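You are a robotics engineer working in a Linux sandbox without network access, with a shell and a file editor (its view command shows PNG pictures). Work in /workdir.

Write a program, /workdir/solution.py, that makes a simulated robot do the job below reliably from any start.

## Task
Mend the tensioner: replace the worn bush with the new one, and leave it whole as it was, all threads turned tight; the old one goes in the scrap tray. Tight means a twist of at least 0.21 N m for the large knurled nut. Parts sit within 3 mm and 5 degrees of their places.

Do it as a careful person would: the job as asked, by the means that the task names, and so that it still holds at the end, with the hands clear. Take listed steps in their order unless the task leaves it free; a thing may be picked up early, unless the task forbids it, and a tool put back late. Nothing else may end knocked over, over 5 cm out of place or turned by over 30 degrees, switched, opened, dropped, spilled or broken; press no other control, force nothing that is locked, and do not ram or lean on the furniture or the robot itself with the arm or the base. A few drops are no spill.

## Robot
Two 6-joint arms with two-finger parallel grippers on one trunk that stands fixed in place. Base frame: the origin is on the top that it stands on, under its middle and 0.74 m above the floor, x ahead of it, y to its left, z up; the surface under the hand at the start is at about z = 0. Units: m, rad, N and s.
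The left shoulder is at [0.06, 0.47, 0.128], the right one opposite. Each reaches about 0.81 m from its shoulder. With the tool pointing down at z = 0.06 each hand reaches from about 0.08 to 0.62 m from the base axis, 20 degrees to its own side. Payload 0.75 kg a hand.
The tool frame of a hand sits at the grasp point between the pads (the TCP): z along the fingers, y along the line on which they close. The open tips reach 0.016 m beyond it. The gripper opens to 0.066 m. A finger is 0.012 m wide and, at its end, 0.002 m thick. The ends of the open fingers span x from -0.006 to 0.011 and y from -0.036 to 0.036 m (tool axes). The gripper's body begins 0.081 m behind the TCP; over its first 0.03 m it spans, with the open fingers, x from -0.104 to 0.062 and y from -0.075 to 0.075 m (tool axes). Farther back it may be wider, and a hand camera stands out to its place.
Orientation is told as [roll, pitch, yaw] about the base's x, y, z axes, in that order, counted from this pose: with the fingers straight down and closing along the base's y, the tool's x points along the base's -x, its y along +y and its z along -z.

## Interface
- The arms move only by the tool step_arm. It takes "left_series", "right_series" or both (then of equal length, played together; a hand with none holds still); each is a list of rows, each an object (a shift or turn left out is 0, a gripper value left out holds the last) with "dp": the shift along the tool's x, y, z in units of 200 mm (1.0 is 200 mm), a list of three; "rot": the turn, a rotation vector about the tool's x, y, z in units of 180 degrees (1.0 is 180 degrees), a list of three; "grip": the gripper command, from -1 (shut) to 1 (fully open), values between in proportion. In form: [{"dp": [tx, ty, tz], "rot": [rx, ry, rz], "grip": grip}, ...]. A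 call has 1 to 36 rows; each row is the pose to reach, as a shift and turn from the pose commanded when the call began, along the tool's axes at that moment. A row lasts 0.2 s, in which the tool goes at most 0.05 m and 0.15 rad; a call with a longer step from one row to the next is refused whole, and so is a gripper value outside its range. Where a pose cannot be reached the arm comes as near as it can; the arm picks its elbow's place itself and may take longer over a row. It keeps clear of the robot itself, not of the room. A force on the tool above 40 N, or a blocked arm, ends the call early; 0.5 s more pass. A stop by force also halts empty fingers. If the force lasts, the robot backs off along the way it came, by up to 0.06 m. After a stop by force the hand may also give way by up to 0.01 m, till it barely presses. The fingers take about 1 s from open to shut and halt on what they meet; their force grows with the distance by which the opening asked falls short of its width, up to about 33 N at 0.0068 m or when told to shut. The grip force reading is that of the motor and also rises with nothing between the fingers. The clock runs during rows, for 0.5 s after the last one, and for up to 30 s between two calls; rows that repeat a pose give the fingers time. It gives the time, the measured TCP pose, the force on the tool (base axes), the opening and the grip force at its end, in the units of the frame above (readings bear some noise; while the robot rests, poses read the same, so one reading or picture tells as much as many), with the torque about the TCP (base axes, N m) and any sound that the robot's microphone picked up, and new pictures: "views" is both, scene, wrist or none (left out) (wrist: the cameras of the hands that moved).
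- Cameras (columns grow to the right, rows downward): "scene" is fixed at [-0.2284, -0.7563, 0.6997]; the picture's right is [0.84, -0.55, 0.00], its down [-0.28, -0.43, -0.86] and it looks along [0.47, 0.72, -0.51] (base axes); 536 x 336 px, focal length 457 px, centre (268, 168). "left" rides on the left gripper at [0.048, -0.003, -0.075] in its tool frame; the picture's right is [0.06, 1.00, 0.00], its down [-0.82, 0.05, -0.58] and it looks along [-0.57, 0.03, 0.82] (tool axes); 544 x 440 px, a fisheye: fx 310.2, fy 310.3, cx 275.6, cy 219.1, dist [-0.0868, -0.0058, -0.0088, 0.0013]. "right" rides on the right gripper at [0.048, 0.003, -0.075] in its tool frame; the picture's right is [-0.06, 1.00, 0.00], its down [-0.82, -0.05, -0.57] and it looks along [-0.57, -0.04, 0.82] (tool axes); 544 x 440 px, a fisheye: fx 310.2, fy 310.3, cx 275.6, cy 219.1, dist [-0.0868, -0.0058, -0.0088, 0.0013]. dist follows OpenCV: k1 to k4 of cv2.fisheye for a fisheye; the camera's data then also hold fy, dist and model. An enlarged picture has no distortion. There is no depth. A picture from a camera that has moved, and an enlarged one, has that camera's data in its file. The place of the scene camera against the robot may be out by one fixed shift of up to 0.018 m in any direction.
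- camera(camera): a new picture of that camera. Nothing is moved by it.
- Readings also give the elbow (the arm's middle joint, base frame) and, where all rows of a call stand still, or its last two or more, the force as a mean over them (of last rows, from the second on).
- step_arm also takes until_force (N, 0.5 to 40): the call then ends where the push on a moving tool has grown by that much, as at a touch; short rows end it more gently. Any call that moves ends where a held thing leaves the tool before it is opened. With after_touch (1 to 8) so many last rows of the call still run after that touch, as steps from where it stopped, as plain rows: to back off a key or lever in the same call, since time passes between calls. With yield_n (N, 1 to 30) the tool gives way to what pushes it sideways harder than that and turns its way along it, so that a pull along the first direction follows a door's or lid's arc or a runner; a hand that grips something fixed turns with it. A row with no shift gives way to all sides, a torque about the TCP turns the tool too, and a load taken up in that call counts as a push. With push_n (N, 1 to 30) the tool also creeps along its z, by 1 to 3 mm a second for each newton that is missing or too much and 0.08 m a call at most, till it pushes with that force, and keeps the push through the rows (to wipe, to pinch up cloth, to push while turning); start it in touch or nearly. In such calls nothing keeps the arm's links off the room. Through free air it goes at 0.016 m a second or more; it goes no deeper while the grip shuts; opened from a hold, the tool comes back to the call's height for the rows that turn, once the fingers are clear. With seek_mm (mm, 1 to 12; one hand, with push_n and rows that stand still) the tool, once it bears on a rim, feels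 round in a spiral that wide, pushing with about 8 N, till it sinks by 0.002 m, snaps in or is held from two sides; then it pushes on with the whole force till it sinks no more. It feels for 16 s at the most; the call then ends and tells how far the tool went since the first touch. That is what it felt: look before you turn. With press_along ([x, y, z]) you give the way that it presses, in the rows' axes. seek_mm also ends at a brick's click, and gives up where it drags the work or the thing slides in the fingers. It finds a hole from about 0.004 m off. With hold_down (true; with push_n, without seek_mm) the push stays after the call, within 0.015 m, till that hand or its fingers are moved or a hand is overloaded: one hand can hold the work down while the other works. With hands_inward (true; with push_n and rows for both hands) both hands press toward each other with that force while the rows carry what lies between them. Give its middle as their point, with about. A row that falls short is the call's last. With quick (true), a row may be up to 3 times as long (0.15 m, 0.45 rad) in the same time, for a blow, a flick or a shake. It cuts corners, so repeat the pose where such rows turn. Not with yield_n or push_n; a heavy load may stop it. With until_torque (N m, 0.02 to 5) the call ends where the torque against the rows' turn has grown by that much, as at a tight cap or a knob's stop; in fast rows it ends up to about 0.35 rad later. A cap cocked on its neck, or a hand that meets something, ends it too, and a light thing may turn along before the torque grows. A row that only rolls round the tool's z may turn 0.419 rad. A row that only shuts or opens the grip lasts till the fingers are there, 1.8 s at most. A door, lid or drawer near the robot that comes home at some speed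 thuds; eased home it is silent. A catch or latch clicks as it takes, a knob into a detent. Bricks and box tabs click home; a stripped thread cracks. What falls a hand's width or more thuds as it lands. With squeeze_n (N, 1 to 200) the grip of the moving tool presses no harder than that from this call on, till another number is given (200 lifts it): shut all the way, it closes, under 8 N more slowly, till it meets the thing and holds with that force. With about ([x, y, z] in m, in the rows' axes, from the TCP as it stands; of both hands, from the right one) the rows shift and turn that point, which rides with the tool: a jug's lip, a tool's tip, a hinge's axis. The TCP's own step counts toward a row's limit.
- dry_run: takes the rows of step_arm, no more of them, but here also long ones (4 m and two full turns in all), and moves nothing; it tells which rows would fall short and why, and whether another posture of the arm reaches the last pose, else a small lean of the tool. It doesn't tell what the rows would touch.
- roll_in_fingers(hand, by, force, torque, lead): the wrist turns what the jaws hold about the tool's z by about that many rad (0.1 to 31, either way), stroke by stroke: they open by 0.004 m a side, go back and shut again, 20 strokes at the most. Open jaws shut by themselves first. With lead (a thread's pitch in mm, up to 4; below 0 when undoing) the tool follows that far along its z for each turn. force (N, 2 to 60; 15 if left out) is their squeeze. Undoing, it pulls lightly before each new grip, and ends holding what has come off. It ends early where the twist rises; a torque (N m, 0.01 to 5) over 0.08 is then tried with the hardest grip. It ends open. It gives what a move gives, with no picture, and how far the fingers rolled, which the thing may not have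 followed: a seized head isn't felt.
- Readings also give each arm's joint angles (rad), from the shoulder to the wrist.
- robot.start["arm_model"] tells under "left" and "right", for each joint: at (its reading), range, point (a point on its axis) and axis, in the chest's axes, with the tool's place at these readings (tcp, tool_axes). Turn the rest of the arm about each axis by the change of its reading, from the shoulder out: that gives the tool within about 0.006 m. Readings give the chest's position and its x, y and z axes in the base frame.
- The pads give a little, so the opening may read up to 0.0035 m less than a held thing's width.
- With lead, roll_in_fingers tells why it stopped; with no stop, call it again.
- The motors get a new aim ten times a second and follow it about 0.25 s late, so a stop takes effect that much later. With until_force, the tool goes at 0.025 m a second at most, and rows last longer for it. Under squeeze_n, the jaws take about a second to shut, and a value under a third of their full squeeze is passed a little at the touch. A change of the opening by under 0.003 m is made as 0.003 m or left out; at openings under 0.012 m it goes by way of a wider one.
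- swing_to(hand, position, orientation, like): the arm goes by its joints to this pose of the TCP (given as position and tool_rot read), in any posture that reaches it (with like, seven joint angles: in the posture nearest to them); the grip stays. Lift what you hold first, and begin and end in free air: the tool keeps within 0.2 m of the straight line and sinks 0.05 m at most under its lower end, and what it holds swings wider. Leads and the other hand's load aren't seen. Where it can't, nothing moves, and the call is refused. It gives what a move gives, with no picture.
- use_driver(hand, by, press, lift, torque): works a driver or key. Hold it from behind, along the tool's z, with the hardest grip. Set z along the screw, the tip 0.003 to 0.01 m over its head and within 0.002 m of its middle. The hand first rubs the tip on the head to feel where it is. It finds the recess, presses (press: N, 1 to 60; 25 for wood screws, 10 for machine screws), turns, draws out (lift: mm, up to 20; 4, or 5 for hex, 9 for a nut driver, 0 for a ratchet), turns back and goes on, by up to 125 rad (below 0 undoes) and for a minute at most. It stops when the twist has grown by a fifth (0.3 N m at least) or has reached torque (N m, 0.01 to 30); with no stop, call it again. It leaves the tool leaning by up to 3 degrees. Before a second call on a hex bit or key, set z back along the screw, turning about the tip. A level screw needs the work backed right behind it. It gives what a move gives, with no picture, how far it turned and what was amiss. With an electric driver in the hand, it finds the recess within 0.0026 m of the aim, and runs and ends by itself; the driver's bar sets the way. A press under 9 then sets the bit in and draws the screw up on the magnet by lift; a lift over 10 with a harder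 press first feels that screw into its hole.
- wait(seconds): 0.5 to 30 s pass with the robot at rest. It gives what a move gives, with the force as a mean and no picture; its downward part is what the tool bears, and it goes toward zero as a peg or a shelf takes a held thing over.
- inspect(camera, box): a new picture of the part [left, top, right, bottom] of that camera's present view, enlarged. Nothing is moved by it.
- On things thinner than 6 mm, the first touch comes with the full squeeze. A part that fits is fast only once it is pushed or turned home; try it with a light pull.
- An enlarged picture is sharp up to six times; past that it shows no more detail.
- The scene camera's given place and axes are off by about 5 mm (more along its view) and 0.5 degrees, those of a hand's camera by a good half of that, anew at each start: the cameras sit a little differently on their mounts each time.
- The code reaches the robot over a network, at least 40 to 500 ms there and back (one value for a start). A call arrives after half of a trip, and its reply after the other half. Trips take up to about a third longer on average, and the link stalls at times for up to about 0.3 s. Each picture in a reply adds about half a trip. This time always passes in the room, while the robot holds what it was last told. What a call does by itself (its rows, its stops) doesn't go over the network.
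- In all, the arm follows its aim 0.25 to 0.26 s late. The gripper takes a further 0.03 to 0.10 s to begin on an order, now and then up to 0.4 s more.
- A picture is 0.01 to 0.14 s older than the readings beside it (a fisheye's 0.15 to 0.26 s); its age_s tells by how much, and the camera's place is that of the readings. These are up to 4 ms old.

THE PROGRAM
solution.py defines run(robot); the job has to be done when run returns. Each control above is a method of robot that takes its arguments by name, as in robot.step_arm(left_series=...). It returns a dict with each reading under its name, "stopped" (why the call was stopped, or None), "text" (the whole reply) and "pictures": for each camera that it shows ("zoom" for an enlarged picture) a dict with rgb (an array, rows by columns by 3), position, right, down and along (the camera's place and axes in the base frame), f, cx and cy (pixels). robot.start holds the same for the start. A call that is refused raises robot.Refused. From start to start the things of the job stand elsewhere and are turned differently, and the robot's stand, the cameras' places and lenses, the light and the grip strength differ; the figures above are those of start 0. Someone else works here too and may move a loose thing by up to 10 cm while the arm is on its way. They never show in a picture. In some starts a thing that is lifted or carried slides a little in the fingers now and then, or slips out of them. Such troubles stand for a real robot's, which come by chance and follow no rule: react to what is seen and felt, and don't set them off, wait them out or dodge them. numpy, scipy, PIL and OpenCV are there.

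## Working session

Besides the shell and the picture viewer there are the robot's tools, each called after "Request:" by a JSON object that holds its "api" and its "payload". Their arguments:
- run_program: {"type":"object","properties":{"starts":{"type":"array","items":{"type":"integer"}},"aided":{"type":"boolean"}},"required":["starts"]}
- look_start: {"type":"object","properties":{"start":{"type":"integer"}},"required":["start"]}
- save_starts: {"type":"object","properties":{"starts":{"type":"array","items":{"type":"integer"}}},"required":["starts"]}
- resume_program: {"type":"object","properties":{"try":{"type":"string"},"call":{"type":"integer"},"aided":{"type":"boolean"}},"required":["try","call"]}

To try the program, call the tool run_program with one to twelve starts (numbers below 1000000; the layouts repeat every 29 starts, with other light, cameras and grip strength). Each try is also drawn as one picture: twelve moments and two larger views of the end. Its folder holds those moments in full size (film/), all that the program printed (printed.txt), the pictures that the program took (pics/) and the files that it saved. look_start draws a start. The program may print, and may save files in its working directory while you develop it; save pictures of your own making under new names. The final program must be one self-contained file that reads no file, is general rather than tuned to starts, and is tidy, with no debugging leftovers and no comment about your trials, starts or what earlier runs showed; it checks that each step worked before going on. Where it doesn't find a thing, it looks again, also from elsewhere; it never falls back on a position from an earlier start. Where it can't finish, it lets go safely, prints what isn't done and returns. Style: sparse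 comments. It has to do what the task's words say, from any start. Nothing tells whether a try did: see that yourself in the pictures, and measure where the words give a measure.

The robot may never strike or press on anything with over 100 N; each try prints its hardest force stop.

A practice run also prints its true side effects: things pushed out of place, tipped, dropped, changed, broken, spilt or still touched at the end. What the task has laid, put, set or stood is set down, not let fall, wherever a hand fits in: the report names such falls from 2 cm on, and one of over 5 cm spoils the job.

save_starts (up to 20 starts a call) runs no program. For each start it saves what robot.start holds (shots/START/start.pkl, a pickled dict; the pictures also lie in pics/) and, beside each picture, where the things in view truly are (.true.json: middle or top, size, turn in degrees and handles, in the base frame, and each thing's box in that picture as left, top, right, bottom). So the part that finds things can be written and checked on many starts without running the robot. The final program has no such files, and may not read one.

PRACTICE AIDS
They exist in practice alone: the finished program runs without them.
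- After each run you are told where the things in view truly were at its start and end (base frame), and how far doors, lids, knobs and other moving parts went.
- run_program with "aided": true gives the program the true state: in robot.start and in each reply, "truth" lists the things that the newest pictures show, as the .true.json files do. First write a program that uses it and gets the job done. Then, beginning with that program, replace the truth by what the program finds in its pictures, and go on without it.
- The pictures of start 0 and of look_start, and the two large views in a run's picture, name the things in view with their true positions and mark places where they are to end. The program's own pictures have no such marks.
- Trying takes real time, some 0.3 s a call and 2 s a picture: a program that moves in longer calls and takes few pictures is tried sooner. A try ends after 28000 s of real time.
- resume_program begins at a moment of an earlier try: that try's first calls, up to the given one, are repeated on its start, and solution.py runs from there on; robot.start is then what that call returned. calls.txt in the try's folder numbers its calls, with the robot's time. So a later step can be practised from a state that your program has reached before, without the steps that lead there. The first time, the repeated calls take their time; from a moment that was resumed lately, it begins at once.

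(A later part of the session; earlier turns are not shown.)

```bash
cd /workdir && cat src/f_bench.py
```

```text
# ---------------------------------------------------------------- finding and carrying

CELL = 5 * MM
FLOOR = grid(0.45, CELL) + MIDDLE
MAST = np.array([(-0.3 * max(z - 0.06, 0), 0, z, np.interp(z, (0.04, 0.11, 0.14), (0.047, 0.036, 0.022)))
                 for z in np.arange(0.01, 0.45, 0.015)])
LOOKOUTS = [(0.2, 0.09, 0.0), (0.32, 0.05, 0.0), (0.12, 0.2, 0.7), (0.25, 0.26, 0.0), (0.15, 0.03, -0.6)]
TRAY = (0.065, 0.055)
UPRIGHT_REACH, TILTED_REACH = 0.54, 0.62
CLEAR = 0.105


class Part:
    """place, yaw: its pose on the table. foot, axes: its pose in the hand. level: its height on the spindle.

    fell: it may rest in any way. askew: it rests in none that is known. shunned: headings of grips that failed.
    """

    def __init__(self, name, colour, pieces, seat, bite, offset=2 * MM):
        self.name, self.colour, self.pieces, self.bite, self.offset = name, colour, pieces, bite, offset
        self.radius, self.height = pieces[0][0] * MM, pieces[0][2] * MM
        self.seat = self.level = seat
        self.lying = LYING if pieces is BUSH else np.pi / 2
        self.place = self.axes = self.foot = None
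        self.yaw, self.tilt, self.fell, self.askew, self.shunned = 0.0, 0.0, False, False, []
        self.lay(0.0)

    def lay(self, slant):
        """Take the part to rest with its axis this far from upright."""
        self.slant, self.shape = slant, Shape(*self.pieces, slant=slant)
        self.width = 2 * self.shape.pieces[-1 if slant == HEADLONG else 0, 0]
        self.grip_height = {0.0: self.height - self.bite, HEADLONG: 0.85 * self.height - 7 * MM}.get(slant, 9 * MM)

    def middle(self):
        return self.place + turn(UP * self.yaw) @ self.shape.middle * [1, 1, 0]

    def postures(self):
        """The slants and yaws in which it may be found."""
        if not self.fell:
            return [(self.slant, self.yaw)]
        standing, turns = ([0.0, HEADLONG], range(-9, 9)) if self.pieces is BUSH else ([0.0], range(-4, 5))
        return [(slant, self.yaw) for slant in standing] + [(self.lying, self.yaw + k * np.pi / 9) for k in turns]

    def balls(self, R, p):
        return np.c_[self.shape.middles @ R.T + p, self.shape.sizes]

    def bulk(self):
        """Balls that enclose the part in the hand, in the tool frame."""
        return self.balls(self.axes, self.foot) + [0, 0, 0, 0.012 if self.fell else 0.007 if self.slant else 0]

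    def grasp(self, foot, R):
        """The TCP's place for gripping the part that stands at foot."""
        return foot + UP * (self.grip_height + 4 * MM) - R @ [self.offset, 0, 12 * MM]

    def carried(self, foot, R):
        """The hand's pose, near the axes R, that holds the part as it would rest at foot."""
        R = upright(R @ self.axes[:, 2]) @ R
        return foot - R @ self.foot, R


class Bench:
    """site and yaw are the tensioner's. Places are as the left arm reads them; the right one is matched to it."""

    def __init__(self, robot):
        self.left, self.right = self.arms = Arm(robot, 'left'), Arm(robot, 'right')
        self.nut = Part('nut', 'grey', NUT, 70 * MM, 12.5 * MM, 0.5 * MM)
        self.collar = Part('collar', 'grey', COLLAR, 60 * MM, 8 * MM)
        self.worn = Part('worn bush', 'brown', BUSH, 26 * MM, 7.5 * MM)
        self.new = Part('new bush', 'brass', BUSH, 26 * MM, 7 * MM)
        self.parts = [self.nut, self.collar, self.worn, self.new]
        self.stack = [self.worn, self.collar, self.nut]
        self.site, self.yaw, self.tray = None, 0.0, None
        self.bare, self.clutter = False, np.zeros((0, 4))

    def other(self, arm):
        return self.right if arm is self.left else self.left

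    def on_table(self, but=None):
        return [part for part in self.parts if part.place is not None and part is not but]

    def toward(self, arm, distance):
        return self.site + unit(arm.shoulder - self.site * [1, 1, 0]) * distance

    def rise(self, arm, z):
        if arm.p[2] < z - 0.01 and not arm.goto(np.r_[arm.p[:2], z]) and norm(arm.p[:2]) < 0.12:
            arm.goto(np.r_[arm.p[:2] + unit(arm.p[:2]) * 0.04, z])

    def rest(self, arm):
        home = arm.shoulder + flat(arm.sign * 0.6) * 0.27 + UP * 0.3
        if norm(arm.p - home) > 0.05:
            self.rise(arm, 0.13)
            arm.bend(home, tool(arm.sign * 0.6))

    def reach(self, arm, p, R, alone=True):
        """Go above everything on the table to this pose, with the other arm out of the way."""
        if alone:
            self.rest(self.other(arm))
        self.rise(arm, 0.145 if arm.held in (self.worn, self.new) else 0.125)
        return arm.bend(p, R) or arm.goto(p, R) or norm(arm.p - p) < 0.018

    def travel(self, arm, p, R, alone=True):
        expect(self.reach(arm, p, R, alone), 'the %s arm did not get where it was sent' % arm.side)

    def note_bare(self, view):
        self.bare |= view.plan('table', FLOOR + UP * self.site[2]) > 0

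    def note_clutter(self):
        """Take the large patches that are neither bare table nor known things to be tall obstacles."""
        depth = cv2.distanceTransform((~self.bare).astype('u1'), cv2.DIST_L2, 3).ravel() * CELL
        edge = (depth > 0.033) & (depth < 0.04) & (norm(FLOOR - self.site) < 0.4) & (norm(FLOOR * [1, 1, 0]) > 0.12)
        edge &= (norm(FLOOR - self.site) > 0.09) & (norm(FLOOR - self.tray[0]) > 0.09) & (FLOOR[:, 0] > 0)
        self.clutter = np.array([(*p[:2], z, 0.033) for p in FLOOR[edge][::2]
                                 for z in np.arange(0.02, 0.2, 0.04)]).reshape(-1, 4)

    def obstacles(self, but=None, spindle=True):
        G = grid(1, 0.125)
        square = G[abs(G).max(1) == 1]

        def rim(middle, yaw, half, z):
            return [[*(middle + p)[:2], self.site[2] + z, 0.008] for p in square * [*half, 0] @ turn(UP * yaw).T]
        balls = [MAST, self.clutter, rim(*self.tray, TRAY, 0.022)]
        balls += [part.balls(turn(UP * part.yaw), part.place) for part in self.on_table(but)]
        if spindle:
            balls += [[*(self.site + UP * z), r] for z, r in ((0.037, 0.031), (0.06, 0.018), (0.076, 0.018))]
            balls += [rim(self.site, self.yaw, (0.029, 0.054), 0.005)]
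        return np.vstack(balls)

    def room(self, part, foot, *stances):
        """The gap between what stands around and a hand that grips the part at foot, for each of these axes."""
        balls = self.obstacles(part, norm((foot - self.site)[:2]) > 0.02)
        return np.array([clearance(part.grasp(foot, R), R, 0.05, balls) for R in stances])

    def stance(self, arm, part, foot):
        """The hand's axes for gripping the part at foot, turned so as to keep clear."""
        facing = arm.facing(foot)
        if part.slant != part.lying:
            swings = np.linspace(-0.6, 0.6, 7) if part.tilt > 0.05 else np.linspace(-2.6, 2.6, 27)
        else:
            swings = np.array([s for s in wrap(part.yaw - facing + np.array([0, np.pi])) if abs(s) < 2.7])
        stances = [tool(facing + swing, part.tilt) for swing in swings]
        shunned = (abs(wrap(facing + swings[:, None] - part.shunned)) < 0.5).sum(1)
        merit = np.minimum(self.room(part, foot, *stances), 0.025) - 0.002 * abs(swings) - 0.01 * shunned
        return stances[merit.argmax()]

    def tilt_for(self, arm, *places):
        return float(np.clip((max(map(arm.distance, places)) - UPRIGHT_REACH) / 0.2, 0, 0.5))

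    def sight_tensioner(self, arm, view=None, least=0.33, guess=None):
        """Measure the tensioner anew, and with it how the hand leans. Tells whether it was seen."""
        view = view or arm.look()
        site, yaw = guess or (self.site, self.yaw)
        R, p, score = fit_tensioner(view, tensioner(self.stack), turn(UP * yaw), site)
        if score < least or norm(p - site) > 0.05:
            return False
        fix, before = upright(R[:, 2]), arm.p
        site, self.yaw = arm.p + fix @ (p - arm.p), bearing(fix @ R[:, 0])
        if arm is self.left or self.site is None:
            self.site = site
        arm.correct(fix @ arm.lean, arm.shift + self.site - site)
        view.p, view.R = arm.p + fix @ (view.p - before), fix @ view.R
        return True

    def find_tensioner(self, arm, view):
        if self.site is not None and self.sight_tensioner(arm, view, 0.42):
            return True
        found = view.search('green', np.array(PLATE[:2]) * MM, MIDDLE + UP * 0.012, 0.4, 4 * MM)
        return any(self.sight_tensioner(arm, view, 0.42, (place * [1, 1, 0], yaw))
                   for score, place, yaw in found if score > 0.45)

    def lookouts(self):
        """Pictures of the whole table from one place after another, each with the arm that took it."""
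        for x, y, swing in LOOKOUTS:
            for arm in self.arms:
                spot = np.array([x, y if arm is self.left else -y - 0.12, 0.3])
                if self.reach(arm, spot, tool(arm.sign * (np.pi / 2 - swing))):
                    yield arm, arm.look()

    def survey(self):
        """Find the tensioner with both hands, the tray, the new bush and the bare parts of the table."""
        seen = set()
        for arm, view in self.lookouts():
            if self.find_tensioner(arm, view):
                seen.add(arm)
            if self.site is None:
                continue
            floor = MIDDLE + UP * self.site[2]
            self.note_bare(view)
            self.sight_tray(view, floor, 0.42, 0.6 if self.tray is None else 0.8)
            if self.new.place is None:
                self.seek(arm, self.new, self.hints(view, self.new, floor, 0.42))
            if len(seen) == 2 and self.tray and self.new.place is not None:
                return
        expect(self.site is not None, 'the tensioner was not found')
        expect(self.tray, 'the scrap tray was not found')
        expect(self.new.place is not None, 'the new bush was not found')

    def sight_tray(self, view, near, span, least):
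        score, place, yaw = view.search('red', TRAY, near + UP * 0.022, span, 4 * MM)[0]
        if score > least:
            self.tray = place - UP * 0.022, yaw
        return score > least

    def sight(self, arm, part, guess, doubtful=False):
        """Take a close look at this place on the table; tells whether the part rests there."""
        view, fits = arm.look(guess + UP * part.height * 0.7, 0.038), []
        for slant, yaw in part.postures():
            shape, R = Shape(*part.pieces, slant=slant), turn(UP * yaw)
            R, p, score = fit_part(view, shape, R, guess - R @ shape.middle * [1, 1, 0], [0.01, 0.01, 0.004, 0.02, 0.02, 0.15])
            least = 0.53 if doubtful and slant == np.pi / 2 else 0.35
            if score > least and (not doubtful or view.bears_out(shape, R, p, part.colour)):
                fits.append((score, slant, bearing(R[:, 0]), p))
        if fits:
            _, slant, part.yaw, part.place = max(fits, key=lambda f: f[0])
            part.lay(slant)
            part.askew = False
        return bool(fits)

    def hints(self, view, part, near, span):
        """Scores and places of what has the part's colour and size in this picture, round near."""
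        taken = [(np.zeros(3), 0.055), (self.site, 0.035)] + [(arm.shoulder, 0.12) for arm in self.arms]
        taken += [(other.middle(), 0.035 if other.fell and other.colour == part.colour else 0.02)
                  for other in self.on_table(part)]
        bare = KDTree(FLOOR[self.bare.ravel(), :2])

        def open_to(G):
            reached = np.minimum(self.left.distance(G), self.right.distance(G)) < TILTED_REACH + 0.02
            on_table = (G[:, 0] > -0.09) & (bare.query(G[:, :2], distance_upper_bound=0.06)[0] < 1)
            shown = ~Shape(*SPINDLE, *PULLEY).hides(G - self.site, view.p - self.site)
            return np.all([reached, on_table, shown] + [norm((G - p)[:, :2]) > r for p, r in taken], 0)
        height = 0.012 if part.fell else part.height - 3 * MM
        found = view.search(part.colour, (part.radius,), near + UP * height, span, where=open_to, any_shape=part.fell)
        return [(score, top - UP * height) for score, top, _ in found if score > (0.4 if part.fell else 0.1)]

    def seek(self, arm, part, hints):
        return any(self.sight(arm, part, place, doubtful=True) for _, place in hints)

    def locate(self, arm, part):
        """Measure the part at its last place or near it, from where the hand is."""
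        return self.sight(arm, part, part.middle()) or self.seek(arm, part, self.hints(arm.look(), part, part.place, 0.14))

    def circle(self, near):
        """Pictures of this place from all sides, each with the arm that took it."""
        arm = min(self.arms, key=lambda a: a.distance(near))
        arm.grip(OPEN)
        for swing in (0, 1.3, -1.3, 2.5, -2.5):
            heading = arm.facing(near) + swing
            spot, R = near - flat(heading) * 0.08 + UP * 0.22, tool(heading)
            spot = arm.shoulder + flat(arm.facing(spot)) * np.clip(arm.distance(spot), 0.22, 0.5) + UP * spot[2]
            if clearance(spot, R, OPEN, self.obstacles()) > 0.03 and self.reach(arm, spot, R):
                yield arm, arm.look()

    def find(self, part):
        """Look for a lost part round its last place, and then all over the table."""
        near, part.fell, seen = np.r_[part.place[:2], self.site[2]], True, []
        for views, middle, span in ((self.circle(near), near, 0.25), (self.lookouts(), MIDDLE + UP * near[2], 0.42)):
            for arm, view in views:
                self.sight_tray(view, self.tray[0], 0.13, 0.8)
                hints = self.hints(view, part, middle, span)
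                if self.seek(arm, part, hints):
                    return
                seen += hints
            weights = [sum(score - 0.55 for score, other in seen if norm(other - place) < 0.015) for _, place in seen]
            if seen and max(weights) > (0.5 if middle is near else 0.3):
                part.place, part.askew = seen[np.argmax(weights)][1], True
                return part.lay(0.0)
        raise Failed('the %s was not found' % part.name)

    def sight_held(self, arm):
        """Measure how the held part sits in the fingers."""
        part = arm.held
        R, p = arm.R @ part.axes, arm.p + arm.R @ part.foot
        pinch = arm.p + arm.R @ [part.offset, 0, 12 * MM]
        view = arm.look(p + R[:, 2] * part.height * 0.7, 0.033, past_load=False)
        fits = []
        for pivot in np.radians([0, 7, -7, 14, -14, 22, -22]):
            S = turn(arm.R[:, 1] * pivot)
            fits.append(fit_part(view, part.shape, S @ R, pinch + S @ (p - pinch), [0.003, 0.001, 0.0015, 0.01, 0.04, 0.01]))
            if fits[0][2] > 0.5:
                break
        R, p, score = max(fits, key=lambda f: f[2])
        if score > 0.3:
            part.axes, part.foot = arm.R.T @ R, arm.R.T @ (p - arm.p)

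    def take(self, arm, part, foot):
        heading = bearing(arm.R[:, 1]) - np.pi / 2
        heading += np.pi * (part.slant == part.lying and np.cos(heading - part.yaw) < 0)
        arm.held, part.place, part.shunned = part, None, []
        part.axes, part.foot = arm.R.T @ turn(UP * heading), arm.R.T @ (foot - arm.p) * [1, 0, 1]

    def close_on(self, arm, part, foot):
        """Shut the fingers; tells whether they hold the part."""
        arm.grip(0)
        if -2.4 * MM < arm.width - part.width < 0.6 * MM:
            part.fell = False
            self.take(arm, part, foot)
        return arm.held is part

    def let_go(self, arm):
        arm.held = None
        arm.relax()
        arm.grip(0.048)

    def pick(self, arm, part, tilt=0.0, R=None):
        """Take the part from the table; tells whether the hand has it. If not, its place is found anew."""
        part.place, part.tilt = np.r_[part.place[:2], self.site[2]], tilt
        planned, slant, yaw = part.place, part.slant, part.yaw
        R = self.stance(arm, part, planned) if R is None else R
        if (slant or part.fell) and self.room(part, planned, R) < 2 * MM:
            return self.dislodge(arm, part)
        arm.grip(0.054)
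        there = self.reach(arm, part.grasp(planned, R) + UP * (0.125 - part.grip_height), R)
        for gap in (0.05, 0.017, 0):
            if not there:
                break
            if not self.locate(arm, part):
                return self.find(part)
            swing = wrap(part.yaw - yaw) * (slant == part.lying)
            if norm((part.place - planned)[:2]) > 0.03 or part.slant != slant or abs(swing) > 0.4:
                return False
            R, yaw = turn(UP * swing) @ R, part.yaw
            there = arm.goto(part.grasp(part.place, R) + UP * gap, R, tries=1 if gap > 0.02 else 2, step=0.02)
        if there and self.close_on(arm, part, part.place):
            arm.goto(arm.p + UP * 0.02, step=0.01)
            self.sight_held(arm)
            return True
        part.shunned.append(bearing(R[:, 1]) - np.pi / 2)
        part.askew, part.fell = part.fell and len(part.shunned) > 1, True
        arm.grip(0.054)
        return False

    def dislodge(self, arm, part):
        """Grip a part that leans on something or lies close by it, however it comes, and take it to a free place."""
        part.place, part.fell = np.r_[part.middle()[:2], self.site[2]], True
        part.tilt = 0.5 if norm(part.place) < 0.085 else self.tilt_for(arm, part.place)
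        part.lay(0.0)
        R = self.stance(arm, part, part.place)
        part.shunned.append(bearing(R[:, 1]) - np.pi / 2)
        arm.grip(0.056)
        for go, height in ((partial(self.reach, arm), 0.125), (arm.goto, 0.085)):
            if not go(part.place + UP * height, R):
                return False
            hints = self.hints(arm.look(), part, part.place, 0.03)
            if not hints:
                return self.find(part)
            part.place = hints[0][1]
        arm.goto(part.place + UP * 0.06 - R @ [3 * MM, 0, 0], R, tries=2)
        arm.drive(part.place[2] + (0.024 if part.pieces is BUSH else 0.019), 2, 4 * MM)
        foot = arm.R.T @ (part.place - arm.p)
        arm.grip(0)
        if not (0.007 < arm.width < 0.048 and arm.drive(arm.p[2] + 0.03, 8) and arm.width > 0.007):
            arm.grip(0.056)
            return self.find(part)
        part.width = arm.width
        self.take(arm, part, arm.p + arm.R @ foot)
        self.park(arm, self.toward(arm, 0.2), [(arm, UPRIGHT_REACH + 0.2 * part.tilt)], 0.15)

    def free_spots(self, near, reaches, apart):
        """Bare places that these arms reach and that leave room for a hand, the closest to near first."""
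        room = cv2.distanceTransform(self.bare.astype('u1'), cv2.DIST_L2, 3).ravel() * CELL
        taken = [(np.zeros(3), 0.125), (self.site, apart), (self.tray[0], 0.1)] + [(p.place, 0.07) for p in self.on_table()]
        gaps = [room - 0.04, FLOOR[:, 0] + 0.02] + [norm((FLOOR - p)[:, :2]) - r for p, r in taken]
        gaps += [reach - arm.distance(FLOOR) for arm, reach in reaches] + [arm.distance(FLOOR) - 0.22 for arm in self.arms]
        gap = np.min(gaps, 0)
        expect(gap.max() > -0.01, 'no free place on the table')
        order = np.argsort(norm(FLOOR - near) - 20 * np.minimum(gap, 0) - 2 * np.minimum(gap, 0.015))
        return FLOOR[order[gap[order] > -0.01]] + UP * self.site[2]

    def set_down(self, arm, spot, R, standoff=0.016):
        """Lower the held part till it stands on what lies at spot, and leave it there."""
        part = arm.held
        p, R = part.carried(spot + UP * standoff, R)
        expect(arm.goto(p, R, step=0.02) or norm(arm.p - p) < 0.012, 'no way down for the ' + part.name)
        expect(not arm.drive(arm.p[2] - 2.5 * standoff, 2, 4 * MM), 'nothing to stand the %s on' % part.name)
        part.place, part.yaw = arm.p + arm.R @ part.foot, bearing(arm.R @ part.axes[:, 0])
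        self.let_go(arm)
        arm.goto(arm.p + UP * 0.045, step=0.02)

    def park(self, arm, near, reaches, apart=0.1, to_tip=False):
        """Stand the held part on a free place of the table."""
        part = arm.held
        for _ in range(4):
            spots = self.free_spots(near, reaches, apart)
            spot = max(spots[::13], key=lambda p: self.tipping(arm, part, p)[0]) if to_tip else spots[0]
            part.yaw = self.tipping(arm, part, spot)[1]
            R = self.stance(arm, part, spot)
            self.travel(arm, *part.carried(spot + UP * CLEAR, R))
            taken = arm.look().plan('table', FLOOR + UP * spot[2]) < 0
            taken &= (norm(FLOOR - spot) < 0.035).reshape(taken.shape)
            if taken.sum() < 8:
                if not part.fell:
                    self.sight_held(arm)
                self.set_down(arm, spot, R, 0.03 if part.fell else 0.016)
                return self.locate(arm, part) or self.find(part)
            self.bare &= ~taken
        raise Failed('no free place for the ' + part.name)

    def tipping(self, arm, part, spot):
        """The room that the hand has for tipping the part at spot, and the yaw across the arm that gives it."""
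        yaws = arm.facing(spot) + np.pi / 2 + np.array([0, -0.4, 0.4])
        stances = [tool(yaw + way, side * part.lying / 2) for yaw in yaws for way in (0, np.pi) for side in (-1, 1)]
        room = np.minimum(self.room(part, spot, *stances).reshape(3, 4).min(1), 0.025)
        return room.max(), yaws[room.argmax()]

    def stand_up(self, arm, part):
        """Tip a fallen part a quarter turn toward standing, after taking it to where there is room for that."""
        room, yaw = self.tipping(arm, part, part.place)
        aligned = part.slant == HEADLONG or abs(np.sin(part.yaw - yaw)) < 0.25
        if part.shunned or room < 0.015 or not aligned or not 0.2 < arm.distance(part.place) < 0.46:
            if not self.pick(arm, part):
                return
            self.park(arm, arm.shoulder + unit(MIDDLE - arm.shoulder) * 0.3, [(arm, 0.44)], to_tip=True)
        if part.slant == HEADLONG:
            part.yaw = self.tipping(arm, part, part.place)[1]
        if part.slant and self.pick(arm, part, R=tool(part.yaw, -part.lying / 2)):
            spot, old = np.r_[(arm.p + arm.R @ part.foot)[:2], self.site[2]], part.shape
            part.lay(part.slant - part.lying)
            part.width = arm.width
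            part.foot = part.foot + part.axes @ (old.shift - old.R @ part.shape.R.T @ part.shape.shift)
            part.axes = part.axes @ old.R @ part.shape.R.T
            arm.goto(arm.p + UP * 0.035)
            arm.goto(*part.carried(spot + UP * 0.045, arm.R))
            self.sight_held(arm)
            self.set_down(arm, spot, arm.R, 0.03)
            part.lay(part.lying if part.slant else 0.0)
            part.fell = True

    def fetch(self, part, arm, to=None):
        """Get the part into this hand, by way of the table where it stands too far. to: where it is to go, if far."""
        for _ in range(16):
            distance, nearest = arm.distance(part.place), min(self.arms, key=lambda a: a.distance(part.place))
            if part.askew or part.slant and nearest.distance(part.place) > UPRIGHT_REACH:
                self.dislodge(nearest, part)
            elif part.slant and (to is None or max(distance, arm.distance(to)) > UPRIGHT_REACH):
                self.stand_up(nearest, part)
            elif distance < (UPRIGHT_REACH + 0.008 if to is None else TILTED_REACH):
                if self.pick(arm, part, 0.0 if to is None else self.tilt_for(arm, part.place, to)):
                    return
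            else:
                carrier = arm if distance < TILTED_REACH else self.other(arm)
                if self.pick(carrier, part, max(self.tilt_for(carrier, part.place), 0.2 * (carrier is self.right))):
                    self.hand_over(carrier, arm)
        raise Failed('could not pick up the ' + part.name)

    def hand_over(self, carrier, arm):
        """Stand the held part where this arm can take it."""
        reaches = [(carrier, UPRIGHT_REACH + 0.2 * carrier.held.tilt),
                   (arm, UPRIGHT_REACH - 0.02 if arm is self.left else TILTED_REACH - 0.03)]
        self.park(carrier, self.toward(arm, 0.13), reaches, 0.08)
```

```bash
cd /workdir && cat src/g_job.py; cat devrun.py exp_full.py exp_drop.py
```

```text
# ---------------------------------------------------------------- the job

PITCH, STUD_TOP, THREAD_TOP, JOURNAL_TOP, PULLEY_TOP = np.array([1.5, 87, 78, 60, 50]) * MM
TIGHT, FRICTION, FIRM = 0.21, 0.09, 0.37
TIP = np.array([3.3, 0, 16]) * MM
HOLD_TILT = np.radians(72)
HOLD_WAY = [(0.1, 0.055), (0.06, 0.035), (0.03, 0.03), (0.018, 0), (0, 0)]


class Job(Bench):
    """The left hand does the work on the spindle; the right one holds the pulley and serves the tray."""

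    holder = stray = None

    def look_round(self):
        for arm in self.arms:
            facing = arm.facing(arm.p)
            arm.goto(arm.shoulder + flat(facing) * 0.33 + UP * 0.32, tool(facing))
        self.survey()
        for arm in self.arms:
            self.rest(arm)
            self.note_bare(arm.look())
        self.note_clutter()

    def approach(self, R, heights):
        """Come down over the spindle through these heights of the TCP, measuring at each."""
        arm = self.left
        if self.holder:
            self.travel(arm, self.toward(arm, 0.12) + UP * heights[0], R, alone=False)
        self.travel(arm, self.site + UP * heights[0], R, alone=not self.holder)
        arm.grip(0.046)
        seen = self.sight_tensioner(arm)
        for z in heights[1:]:
            expect(seen and arm.goto(self.site + UP * z, R), 'lost the way to the tensioner')
            seen = self.sight_tensioner(arm)

    def grip_on_spindle(self, part, R):
        arm = self.left
        for dz in (0, 1.5 * MM, -1.5 * MM):
            foot = self.site + UP * part.level
            p = part.grasp(foot, R) + UP * dz
            if arm.goto(p, R, tries=3, step=0.015) and abs(arm.p - p).max() < 3 * MM and self.close_on(arm, part, foot):
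                return
            arm.grip(0.046)
            arm.goto(self.site + UP * 0.11, R, step=0.015)
            self.sight_tensioner(arm)
        self.stray = part
        raise Failed('no grip on the ' + part.name)

    def foot_height(self):
        arm = self.left
        return (arm.p + arm.R @ arm.held.foot - self.site)[2]

    def slide_to(self, height, most, step=4 * MM):
        """Slide the held part along the spindle till its foot is at this height."""
        return self.left.drive(self.left.p[2] + height - self.foot_height(), most, step)

    def lift_off(self):
        arm, part = self.left, self.left.held
        expect(self.slide_to(STUD_TOP + 7 * MM, 14, 6 * MM), 'the %s sticks on the spindle' % part.name)
        self.stack.remove(part)
        arm.relax()
        arm.goto(arm.p + UP * 0.012)
        self.sight_held(arm)

    def put_aside(self):
        arm = self.left
        self.park(arm, self.toward(arm, 0.13), [(arm, UPRIGHT_REACH)])

    def sweep(self):
        """The lowest and highest heading between which the left hand can turn on the nut, clear of the mast."""
        headings = self.left.facing(self.site) + np.linspace(-2.7, 2.7, 55)
        gaps = np.array([clearance(self.site + UP * 0.088, tool(h), 0.046, MAST) for h in headings])
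        free = gaps >= min(0.007, np.convolve(gaps, np.ones(9), 'valid').max() / 9 - 0.002)
        runs = np.split(headings, np.flatnonzero(np.diff(free)) + 1)[0 if free[0] else 1::2]
        return max(runs, key=len)[[0, -1]]

    def take_off_nut(self):
        arm, nut, (low, high) = self.left, self.nut, self.sweep()
        if nut not in self.stack:
            return
        self.approach(tool(low), (0.15, 0.112))
        for _ in range(int(14 * 2 * np.pi / (high - low))):
            self.grip_on_spindle(nut, tool(low))
            arm.roll(low - high)
            nut.level = min(nut.level + PITCH * (high - low) / (2 * np.pi), THREAD_TOP)
            if nut.level > THREAD_TOP - 1.2 * MM and self.slide_to(self.foot_height() + 9 * MM, 6):
                self.lift_off()
                return self.put_aside()
            self.let_go(arm)
            arm.roll(high - low)
        raise Failed('the nut does not come off')

    def take_off_collar(self):
        arm, collar = self.left, self.collar
        if collar in self.stack:
            R = self.stance(arm, collar, self.site + UP * collar.seat)
            self.approach(R, (0.14, 0.1))
            self.grip_on_spindle(collar, R)
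            self.lift_off()
            self.put_aside()

    def holding(self, lane, back=0.0, up=0.0):
        """The right hand's pose on the pulley's rim, or so far back and up along a lane (heading, bend)."""
        heading = lane[0] + lane[1] * back / 0.1
        R = tool(heading, HOLD_TILT)
        return self.site + UP * (0.0425 + up) + flat(heading) * (0.003 - back) - R @ TIP, R

    def lane(self, but=None):
        """The lane by which the right hand can best come to the pulley, and the gap that it then keeps."""
        balls, facing = self.obstacles(but, spindle=False), self.right.facing(self.site)
        gaps = {(swing, bend): min(clearance(*self.holding((facing + swing, bend), *at), OPEN, balls) for at in HOLD_WAY)
                for swing in np.linspace(-1.1, 1.1, 45) for bend in (0, -0.45 * swing)}
        swing, bend = max(gaps, key=lambda lane: min(gaps[lane], 0.02) - 0.01 * norm(lane))
        return (facing + swing, bend), gaps[swing, bend]

    def hold_pulley(self):
        arm = self.right
        facing = arm.facing(self.site)
        for _ in range(3):
            self.travel(arm, self.site - flat(facing) * 0.16 + UP * 0.22, tool(facing))
            arm.grip(OPEN)
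            view = arm.look()
            self.sight_tensioner(arm, view, 0.42)
            self.sight_tray(view, self.tray[0], 0.13, 0.6)
            self.seek(arm, self.new, self.hints(view, self.new, self.new.place, 0.13))
            lane, gap = self.lane()
            blocker = max(self.on_table(), key=lambda part: self.lane(part)[1])
            if gap > 0.015 or self.lane(blocker)[1] < gap + 0.004:
                break
            self.fetch(blocker, self.left)
            self.put_aside()
        expect(gap > -0.012, 'no room beside the pulley')
        self.travel(arm, *self.holding((facing, 0), 0.1, 0.11))
        self.holder = lane, arm.lean, arm.shift
        arm.goto(*self.holding(lane, 0.1, 0.09))
        misses = 0
        for back, up in HOLD_WAY:
            expect(misses < 2 and arm.goto(*self.holding(lane, back, up), tries=2, step=0.02 if up else 0.01),
                   'lost the way to the pulley')
            if up:
                misses = 0 if self.sight_tensioner(arm, least=0.3) else misses + 1
        arm.grip(0)
        expect(arm.width > 0.053, 'no grip on the pulley')
        arm.press(-15 * UP)

    def leave_pulley(self):
        if not self.holder:
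            return
        self.travel(self.left, self.toward(self.left, 0.12) + UP * 0.15, self.left.R, alone=False)
        arm, (lane, lean, shift), self.holder = self.right, self.holder, None
        arm.relax()
        arm.grip(OPEN)
        for back, up in HOLD_WAY[-2::-1]:
            arm.goto(*self.holding(lane, back, up + 0.004), step=0.015)
        arm.goto(*self.holding((arm.facing(self.site), 0), 0.1, 0.13))
        arm.correct(lean, shift)
        self.rest(arm)

    def beside(self):
        """The left hand's axes over the spindle while the right hand holds the pulley."""
        hand = [(-0.082, 0, -0.125), (-0.06, 0, -0.125), (0, -0.05, -0.09), (0, 0, -0.09), (0, 0.05, -0.09)]
        balls = np.vstack([MAST, np.c_[self.right.p + hand @ self.right.R.T, np.full(len(hand), 0.03)]])
        headings = self.left.facing(self.site) + np.linspace(-2.6, 2.6, 53)
        return tool(max(headings, key=lambda h: min(clearance(self.site + UP * z, tool(h + twist), 0.046, balls)
                                                    for z in (0.067, 0.11) for twist in (-0.25, 0.25))))

    def work_out(self, height, force=6.0):
        """Work the tight bush up to this height, twisting it to and fro."""
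        arm, part = self.left, self.left.held
        line, R = arm.p, arm.R
        for i in range(45):
            part.level = self.foot_height()
            if part.level > height - MM:
                arm.stroke(line, R, 0.0)
                return True
            arm.stroke(line, R, 2 * MM, force, 0.25 * (-1) ** i)
            gain = self.foot_height() - part.level
            force = np.clip(force + (2 if gain < 1.5 * MM else -4 if gain > 5 * MM else 0), 0, 22)
        return False

    def take_out_bush(self):
        arm, worn = self.left, self.worn
        if worn not in self.stack:
            return
        self.hold_pulley()
        R = self.beside()
        self.approach(R, (0.15, 0.11, 0.059 + worn.level))
        self.grip_on_spindle(worn, R)
        expect(self.work_out(PULLEY_TOP + 4 * MM), 'the worn bush does not come out')
        self.right.grip(0)
        expect(self.right.width > 0.053, 'the pulley came up with the bush')
        self.lift_off()
        self.leave_pulley()
        self.hand_over(arm, self.right)

    def scrap_bush(self):
        arm, part = self.right, self.worn
        for _ in range(3):
            middle, yaw = self.tray
            if (abs((part.place - middle) @ turn(UP * yaw))[:2] < np.array(TRAY) - 0.012).all():
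                return self.rest(arm)
            self.fetch(part, arm, middle)
            for _ in range(2):
                spot = np.r_[self.tray[0][:2], self.site[2] + 4 * MM]
                R = tool(arm.facing(spot), part.tilt)
                self.travel(arm, *part.carried(spot + UP * CLEAR, R))
                expect(self.sight_tray(arm.look(), spot, 0.14, 0.45), 'lost sight of the tray')
            self.sight_held(arm)
            self.set_down(arm, np.r_[self.tray[0][:2], spot[2]], R)
            self.rise(arm, 0.145)
            self.sight_tray(arm.look(), spot, 0.14, 0.45)
            self.locate(arm, part) or self.find(part)
        raise Failed('the worn bush does not stay in the tray')

    def put_on(self, part, entry, rest, R):
        """Fetch the part, lower it over the spindle's edge at the height entry, and leave it at the height rest."""
        arm = self.left
        if part not in self.stack:
            self.fetch(part, arm)
        elif part.level > entry - 4.5 * MM:
            self.approach(R, (0.15, 0.125))
            self.grip_on_spindle(part, R)
            self.lift_off()
        else:
            return
        self.travel(arm, *part.carried(self.site + UP * (CLEAR + 0.005), R))
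        self.sight_held(arm)
        expect(self.sight_tensioner(arm), 'lost sight of the tensioner')
        arm.goto(*part.carried(self.site + UP * (STUD_TOP + 7 * MM), R), tries=2)
        if entry < STUD_TOP:
            self.sight_tensioner(arm)
            arm.goto(*part.carried(self.site + UP * (entry + 7 * MM), R), tries=2, step=0.01)
        for dx, dy in ((0, 0), (0, 0), (1.2, 0), (-1.2, 0), (0, 1.2), (0, -1.2), (2.4, 0), (-2.4, 0)):
            self.sight_held(arm)
            self.sight_tensioner(arm)
            foot = self.site + UP * (entry + 3 * MM) + R @ [dx * MM, dy * MM, 0]
            expect(arm.goto(*part.carried(foot, R), tries=4, step=0.01), 'no way down for the ' + part.name)
            if self.slide_to(entry - 7 * MM, 4, 3 * MM) or self.foot_height() < entry - 4.5 * MM:
                break
            self.slide_to(entry + 4 * MM, 8)
            expect(part.axes[2, 2] < -np.cos(0.12), 'the %s has turned in the fingers' % part.name)
        else:
            raise Failed('the %s does not go on' % part.name)
        part.level = rest - 5 * MM * self.slide_to(rest - 5 * MM, 6)
        self.stack.append(part)
        self.let_go(arm)

    def over_spindle(self):
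        return self.stance(self.left, self.new, self.site + UP * self.new.seat)

    def tips(self):
        return (self.left.p + self.left.R @ TIP - self.site)[2]

    def feel(self, width, height, R):
        """Set the finger tips, this far apart, on what lies at this height or lower; the height they get to."""
        arm = self.left
        arm.goto(self.site + UP * (max(height, self.tips()) + 5 * MM) - R @ TIP, R, step=0.01)
        arm.grip(width)
        arm.goto(self.site + UP * (height + 5 * MM) - R @ TIP, R, tries=3, step=0.01)
        arm.drive(arm.p[2] - 0.085, 2, 3 * MM)
        return self.tips()

    def gauge(self, part, R):
        """Measure the top part's level by touch, against the pulley's face."""
        top = self.feel(0.022, part.level + part.height, R)
        part.level = top - self.feel(0.044, PULLEY_TOP, R) + PULLEY_TOP - part.height
        self.left.goto(self.site + UP * 0.125, R, step=0.015)

    def seated(self, part, R, leeway):
        """Tells whether the top part is on its seat; a doubtful measure is taken again."""
        for _ in range(2):
            self.gauge(part, R)
            if -3 * MM < part.level - part.seat < leeway:
                part.level = part.seat
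                return True
            part.level = max(part.level, part.seat)
            self.sight_tensioner(self.left)
        return False

    def fit_bush(self):
        arm, new, R = self.left, self.new, self.over_spindle()
        self.put_on(new, JOURNAL_TOP, PULLEY_TOP - 2 * MM, R)
        for most in (18, 22, 24):
            self.approach(R, (0.125,))
            self.feel(0.022, new.level + new.height, R)
            line, force = arm.p, 6
            for i in range(40):
                before = self.tips()
                if arm.stroke(line, R, -2 * MM, -force, 0.15 * (-1) ** i):
                    break
                force += 2 * (before - self.tips() < 0.5 * MM)
                if force > most or norm((arm.p - line)[:2]) > 6 * MM:
                    break
            arm.relax()
            new.level = self.tips() - new.height
            if self.seated(new, R, 1.5 * MM):
                return
        raise Failed('the new bush does not go home')

    def fit_collar(self):
        collar, R = self.collar, self.over_spindle()
        self.put_on(collar, STUD_TOP, collar.seat, R)
        expect(self.seated(collar, R, 2.5 * MM), 'the collar does not sit on the bush')

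    def tighten(self):
        """Turn the snug nut on in small steps; returns the twist that it bore."""
        twists = [0.0, 0.0]
        while len(twists) < 16 and sorted(twists)[-2] < FIRM:
            self.left.roll(0.04, 0.02)
            twists.append(self.left.torque[2])
        return sorted(twists)[-2]

    def screw_down(self):
        """Run the nut down fast, bring it up snug slowly, and tighten it with fresh grips."""
        arm, nut, (low, high) = self.left, self.nut, self.sweep()
        snug, turns, tight = False, 0.0, 0
        while turns < 12:
            self.grip_on_spindle(nut, tool(high))
            arm.stroke(arm.p, tool(high), -MM)
            free, before = (nut.level - nut.seat - 0.3 * MM) / PITCH * 2 * np.pi, arm.q[5]
            if snug:
                twist = self.tighten()
                snug, tight = twist > TIGHT, tight + (twist > TIGHT + FRICTION)
                if twist >= FIRM or tight == 3:
                    return self.let_go(arm)
            else:
                angle, step = (free, 0.4) if free > 0.5 else (3.4, 0.1)
                snug = arm.roll(min(angle, high - low), step, until_torque=0.15)
            angle = abs(arm.q[5] - before)
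            self.let_go(arm)
            arm.roll(-angle)
            turns += max(angle, 0.5) / (2 * np.pi)
            nut.level = max(nut.level - PITCH * angle / (2 * np.pi), nut.seat)
        raise Failed('the nut does not come tight')

    def fit_nut(self):
        arm, nut, R = self.left, self.nut, tool(self.sweep()[1])
        self.put_on(nut, STUD_TOP, THREAD_TOP, R)
        self.approach(R, (0.125, 0.112))
        if nut.level < THREAD_TOP - 4 * MM:
            # a nut that sits this low and lifts freely has missed the thread: turn it over
            self.grip_on_spindle(nut, R)
            if self.slide_to(self.foot_height() + 9 * MM, 6):
                self.lift_off()
                self.put_aside()
                nut.lay(nut.slant or HEADLONG)
                raise Failed('the nut misses the thread')
            self.let_go(arm)
        self.screw_down()
        if not self.seated(nut, R, 2.8 * MM):
            self.take_off_nut()
            raise Failed('the nut jams before it is down')

    def trace(self, part):
        """Find out where a part went that left the fingers: onto the spindle or onto the table."""
        if part.place is None or norm((part.place - self.site)[:2]) < 0.06:
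            R, last, part.place = self.over_spindle(), part.place, None
            self.approach(R, (0.15, 0.125))
            self.stack = [other for other in self.stack if other is not part]
            part.level = STUD_TOP
            self.gauge(part, R)
            if part.level > part.seat - 4.5 * MM:
                return self.stack.append(part)
            part.place = self.site if last is None else last
        self.stack = [other for other in self.stack if other is not part]
        self.find(part)

    def clear_hands(self):
        """After a mishap, set down what is held and take the hands off the work."""
        arm = self.right if self.right.held else self.left
        part = arm.held
        if part:
            foot = arm.p + arm.R @ part.foot - self.site
            if arm.slipped() or norm(foot[:2]) < 0.012 and foot[2] < STUD_TOP - 3 * MM:
                self.stray, part.place, part.level = part, self.site + foot * [1, 1, 0], foot[2]
                self.let_go(arm)
        self.leave_pulley()
        if arm.held:
            self.park(arm, arm.p, [(arm, UPRIGHT_REACH)])

    def see_through(self, step):
        """Do this step, starting it afresh after each mishap. Returns the last mishap if it cannot be done."""
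        mishap = None
        for _ in range(8):
            try:
                self.clear_hands()
                if self.stray:
                    self.trace(self.stray)
                    self.stray = None
                step()
                return None
            except Failed as failure:
                mishap = failure
            if self.left.knocks + self.right.knocks > 4:
                break
        return mishap

    def withdraw(self):
        with suppress(Failed):
            self.clear_hands()
        for arm in self.arms:
            with suppress(Failed):
                if arm.held:
                    arm.drive(0.0, 2, 6 * MM)
                    self.let_go(arm)
                self.rest(arm)


def run(robot):
    job = Job(robot)
    steps = [job.look_round, job.take_off_nut, job.take_off_collar, job.take_out_bush, job.scrap_bush,
             job.fit_bush, job.fit_collar, job.fit_nut]
    undone = []
    while steps:
        step = steps.pop(0)
        mishap = job.see_through(step)
        if mishap:
            print('Could not %s: %s.' % (step.__name__.replace('_', ' '), mishap))
            undone.append(step)
            if step != job.scrap_bush:
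                break
            job.stray = None
    job.withdraw()
    undone = [step.__name__.replace('_', ' ') for step in undone + steps]
    print('Not done: %s.' % ', '.join(undone) if undone else 'The bush is replaced and the nut is tight.')
import pickle,time
np.set_printoptions(precision=2,suppress=True,linewidth=200)
def dbg(*a): print(*a,file=open('dbg.txt','a'))
class Rec:
    def __init__(s,robot,base=None):
        s.r=robot; s.start=dict(base or {},**robot.start); s.Refused=robot.Refused
        if base: s.start['pictures']=base['pictures']
        s.log=[('start',{},s.start)]; s.last=dict(s.start); s.n=0; s.states={}; s.job=None; s.views=[]; s.base=base or s.start
    def __getattr__(s,n):
        if n.startswith('__'): raise AttributeError(n)
        def f(**k):
            r=getattr(s.r,n)(**k); s.log.append((n,k,{a:b for a,b in r.items() if a!='pictures'})); s.last.update(r); s.n+=1
            if n in('camera','inspect'): s.pic=list(r['pictures'].values())[0]
            if r.get('stopped'): dbg('STOP',s.n,r['stopped'])
            if 'out of reach' in r['text']: dbg('REACH',s.n,r['text'].split('out of reach')[1].split('\n')[0][35:140])
            return r
        return f
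    def save(s):
        dbg('SAVE',s.n)
        pickle.dump(s.log,open('log.pkl','wb')); pickle.dump(s.views,open('views.pkl','wb')); pickle.dump(s.states,open('states.pkl','wb')); pickle.dump(s.base,open('base.pkl','wb'))
_look=Arm.look
def look(A,*a,**k):
    v=_look(A,*a,**k); rb=A.robot
    rb.views.append(dict(n=rb.n,side=A.side,pic=rb.pic,lean=A.lean,R=A.R,p=A.p,q=A.q,camera=A.camera,width=A.width,truth=rb.last.get('truth'),held=getattr(A.held,'name',None),t=rb.last.get('time_s')))
    return v
Arm.look=look
def tr(rb,*names): return [(t['name'][-6:],t['centre'],t['yaw'],t['tilt']) for t in rb.last.get('truth',[]) if 'centre' in t and any(n in t['name'] for n in names)]
def st(A):
    r=A.robot.last
    return '%s #%d t%.0f p%s w%.1f F%s T%s'%(A.side[0],A.robot.n,r['time_s'],np.round(A.p*1e3,1),A.width*1e3,np.array(r[A.side+'_wrist_force']),A.torque)
def trace(cls,name,after):
    f=getattr(cls,name)
    def g(s,*a,**k):
        r=f(s,*a,**k); after(s,r,*a,**k); return r
    setattr(cls,name,g)
def deg(R): return np.degrees(turn_of(R))
_ft,_fp=fit_tensioner,fit_part
def fit_tensioner(v,n,R0,p0):
    R,p,s=_ft(v,n,R0,p0); dbg('   T v%d'%(len(RB.views)-1),len(n.pieces)-7,'%.2f'%s,'d',(p+R[:,2]*.06-p0-UP*.06)*1e3,deg(R@R0.T)); RB.views[-1].setdefault('fits',[]).append((n.__dict__,R,p,s,v.p,v.R)); return R,p,s
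def fit_part(v,sh,R0,p0,sp):
    R,p,s=_fp(v,sh,R0,p0,sp); s>0.3 and dbg('   P v%d %.2f'%(len(RB.views)-1,s),'d',R0.T@(p-p0)*1e3,deg(R0.T@R)); RB.views[-1].setdefault('fits',[]).append((sh.__dict__,R,p,s,v.p,v.R)); return R,p,s
trace(Arm,'goto',lambda A,r,p,*a,**k: (r and norm(A.p-p)<2e-3) or dbg(' goto',r,(A.p-p)*1e3,st(A)))
trace(Arm,'stroke',lambda A,r,line,R,step,force=0,twist=0: dbg('    s%.0f f%.0f'%(step*1e3,force),(A.p-line)*1e3,'foot%.1f'%((A.p+A.R@A.held.foot-RB.job.site)[2]*1e3) if A.held else '',np.array(A.robot.last[A.side+'_wrist_force']),A.torque[2]))
trace(Arm,'roll',lambda A,r,a,*b,**k: dbg(' roll%.2f'%a,r,st(A),'lag%.0f'%((A.aim-A.q)[5]*1e3)))
trace(Bench,'close_on',lambda J,r,A,part,*a: dbg(' close',part.name,r,st(A)))
trace(Bench,'sight_held',lambda J,r,A: dbg('  held',A.held.foot*1e3,deg(A.held.axes@np.diag([-1.,1,-1])),tr(A.robot,A.held.name)))
trace(Bench,'set_down',lambda J,r,A,spot,R,so=0: dbg(' set',spot,st(A)))
trace(Bench,'survey',lambda J,r: dbg(' survey',J.site*1e3,J.right.shift*1e3,[deg(A.lean) for A in J.arms],J.new.place,J.tray[0],'%.0f'%np.degrees(J.tray[1])))
trace(Bench,'sight',lambda J,r,A,P,g,doubtful=0: dbg('  sight v%d'%(len(RB.views)-1),P.name,r,g*1e3,(P.place-g)*1e3 if r else '','slant %.0f yaw %.0f'%(np.degrees(P.slant),np.degrees(P.yaw)) if P.fell else '','%.2f'%max(f[3] for f in RB.views[-1]['fits'])))
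trace(Bench,'find',lambda J,r,P: dbg('## found',P.name,P.place*1e3,np.degrees(P.slant),'askew'*P.askew))
trace(Bench,'dislodge',lambda J,r,A,P: dbg('## dislodged',P.name,P.place*1e3,np.degrees(P.slant),'askew'*P.askew))
trace(Bench,'stand_up',lambda J,r,A,P: dbg('## stand_up',P.name,P.place*1e3,np.degrees(P.slant),'%.0f'%np.degrees(P.yaw)))
trace(Bench,'hints',lambda J,r,v,P,*a: dbg('  hints v%d'%(len(RB.views)-1),[('%.2f'%s,np.round(p[:2]*1e3)) for s,p in r]))
trace(Bench,'pick',lambda J,r,A,P,*a,**k: r or dbg('## no pick',P.name))
trace(Bench,'park',lambda J,r,A,*a,**k: k.get('to_tip') and dbg(' parked to tip'))
trace(Job,'gauge',lambda J,r,P,R: dbg(' gauge',P.name,'%.1f'%(P.level*1e3)))
trace(Job,'feel',lambda J,r,w,h,R: dbg('  feel %.0f -> %.1f'%(h*1e3,r*1e3)))
trace(Job,'tighten',lambda J,r: dbg('## twist %.2f'%r))
trace(Bench,'sight_tray',lambda J,r,*a: dbg('  tray',r,J.tray and J.tray[0]*1e3))
trace(Job,'sweep',lambda J,r: dbg('  sweep %.1f'%(r[1]-r[0])))
_Fi=Failed.__init__
def _fi(s,m): _Fi(s,m); dbg('## FAILED',RB.n,m)
Failed.__init__=_fi
_see=Job.see_through
def see(J,step):
    RB.states[RB.n]=dump(J); dbg('=====',step.__name__,'call',RB.n,'t',RB.last['time_s']); return _see(J,step)
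Job.see_through=see
_ch=Job.clear_hands
def ch(J): RB.states[RB.n]=dump(J); _ch(J)
Job.clear_hands=ch
_run,_Job=run,Job
trace(Job,'lane',lambda J,r,but=None: but or dbg(' lane %.0f bend %.0f gap %.0f'%(np.degrees(r[0][0]-J.right.facing(J.site)),np.degrees(r[0][1]),r[1]*1e3)))
trace(Job,'beside',lambda J,r: dbg(' beside %.0f'%np.degrees(wrap(bearing(r[:,1])-np.pi/2-J.holder[0][0]))))
def dump(J):
    name=lambda x: J.parts.index(x) if x is not None else None
    return pickle.dumps(dict(arms=[{k:v for k,v in A.__dict__.items() if k in('aim','trust','lean','table','shift')}|{'held':name(A.held)} for A in J.arms],
      parts=[{k:v for k,v in P.__dict__.items() if k in('place','axes','foot','tilt','level','yaw','fell','slant','askew','shunned')} for P in J.parts],stack=[name(p) for p in J.stack],
      rest={k:v for k,v in J.__dict__.items() if k in('tray','bare','site','yaw','clutter','holder')},stray=name(J.stray)))
def begin(robot,run=None,n=None):
    global RB
    if not run: RB=Rec(robot); RB.job=_Job(RB); return RB.job
    base=pickle.load(open('/workdir/runs/%s/base.pkl'%run,'rb')); RB=Rec(robot,base); now=RB.start; RB.start=base; J=RB.job=_Job(RB)
    S=pickle.loads(pickle.load(open('/workdir/runs/%s/states.pkl'%run,'rb'))[n])
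    for A,d in zip(J.arms,S['arms']): A.__dict__.update(d); A.held=None if d['held'] is None else J.parts[d['held']]; A.read(now)
    for P,d in zip(J.parts,S['parts']): P.__dict__.update(d); P.lay(P.slant)
    J.stack=[J.parts[i] for i in S['stack']]; J.__dict__.update(S['rest']); J.stray=None if S.get('stray') is None else J.parts[S['stray']]
    return J
def steps(J,*names):
    for n in names:
        if J.see_through(getattr(J,n)): break
    RB.states[RB.n]=dump(J); dbg('===== end call',RB.n,'t',RB.last['time_s'])
import traceback
def run(robot):
  global Job
  J=begin(robot); Job=lambda r: J
  try: _run(RB)
  except Exception as e: dbg(traceback.format_exc()); print(repr(e))
  finally: dbg('===== end',RB.n,RB.last['time_s']); RB.save()
_send=Arm.send; DROPS={}
RNG=np.random.default_rng()
def send(A,aims):
    P=A.held; J=RB.job
    if P and P not in J.stack and len(aims)>=4 and A.p[2]>0.1 and DROPS.get(P.name,0)<1 and norm(A.fk(aims[-1])[0][:2]-A.p[:2])>0.05 and RNG.random()<0.5:
        DROPS[P.name]=DROPS.get(P.name,0)+1; k=RNG.integers(0,min(len(aims),36)-1); aims=aims[:k+2]
        p0,R0,_=A.fk(A.aim)
        rows=[{'dp':(R0.T@A.lean@(p-p0)/0.2).tolist(),'rot':(turn_of(R0.T@R)/np.pi).tolist()} for p,R,_ in map(A.fk,aims)]
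        rows[k]['grip']=0.25; A.held=None; A.play(rows,aims[-1]); A.held=P
        dbg('## DROP',P.name,'at',(A.p+A.R@P.foot-J.site)[:2]*1e3); A.grip(0)
    return _send(A,aims)
Arm.send=send
import traceback
def run(robot):
  global Job
  J=begin(robot); Job=lambda r: J
  try: _run(RB)
  except Exception as e: dbg(traceback.format_exc()); print(repr(e))
  finally: dbg('===== end',RB.n,RB.last['time_s']); RB.save()
```

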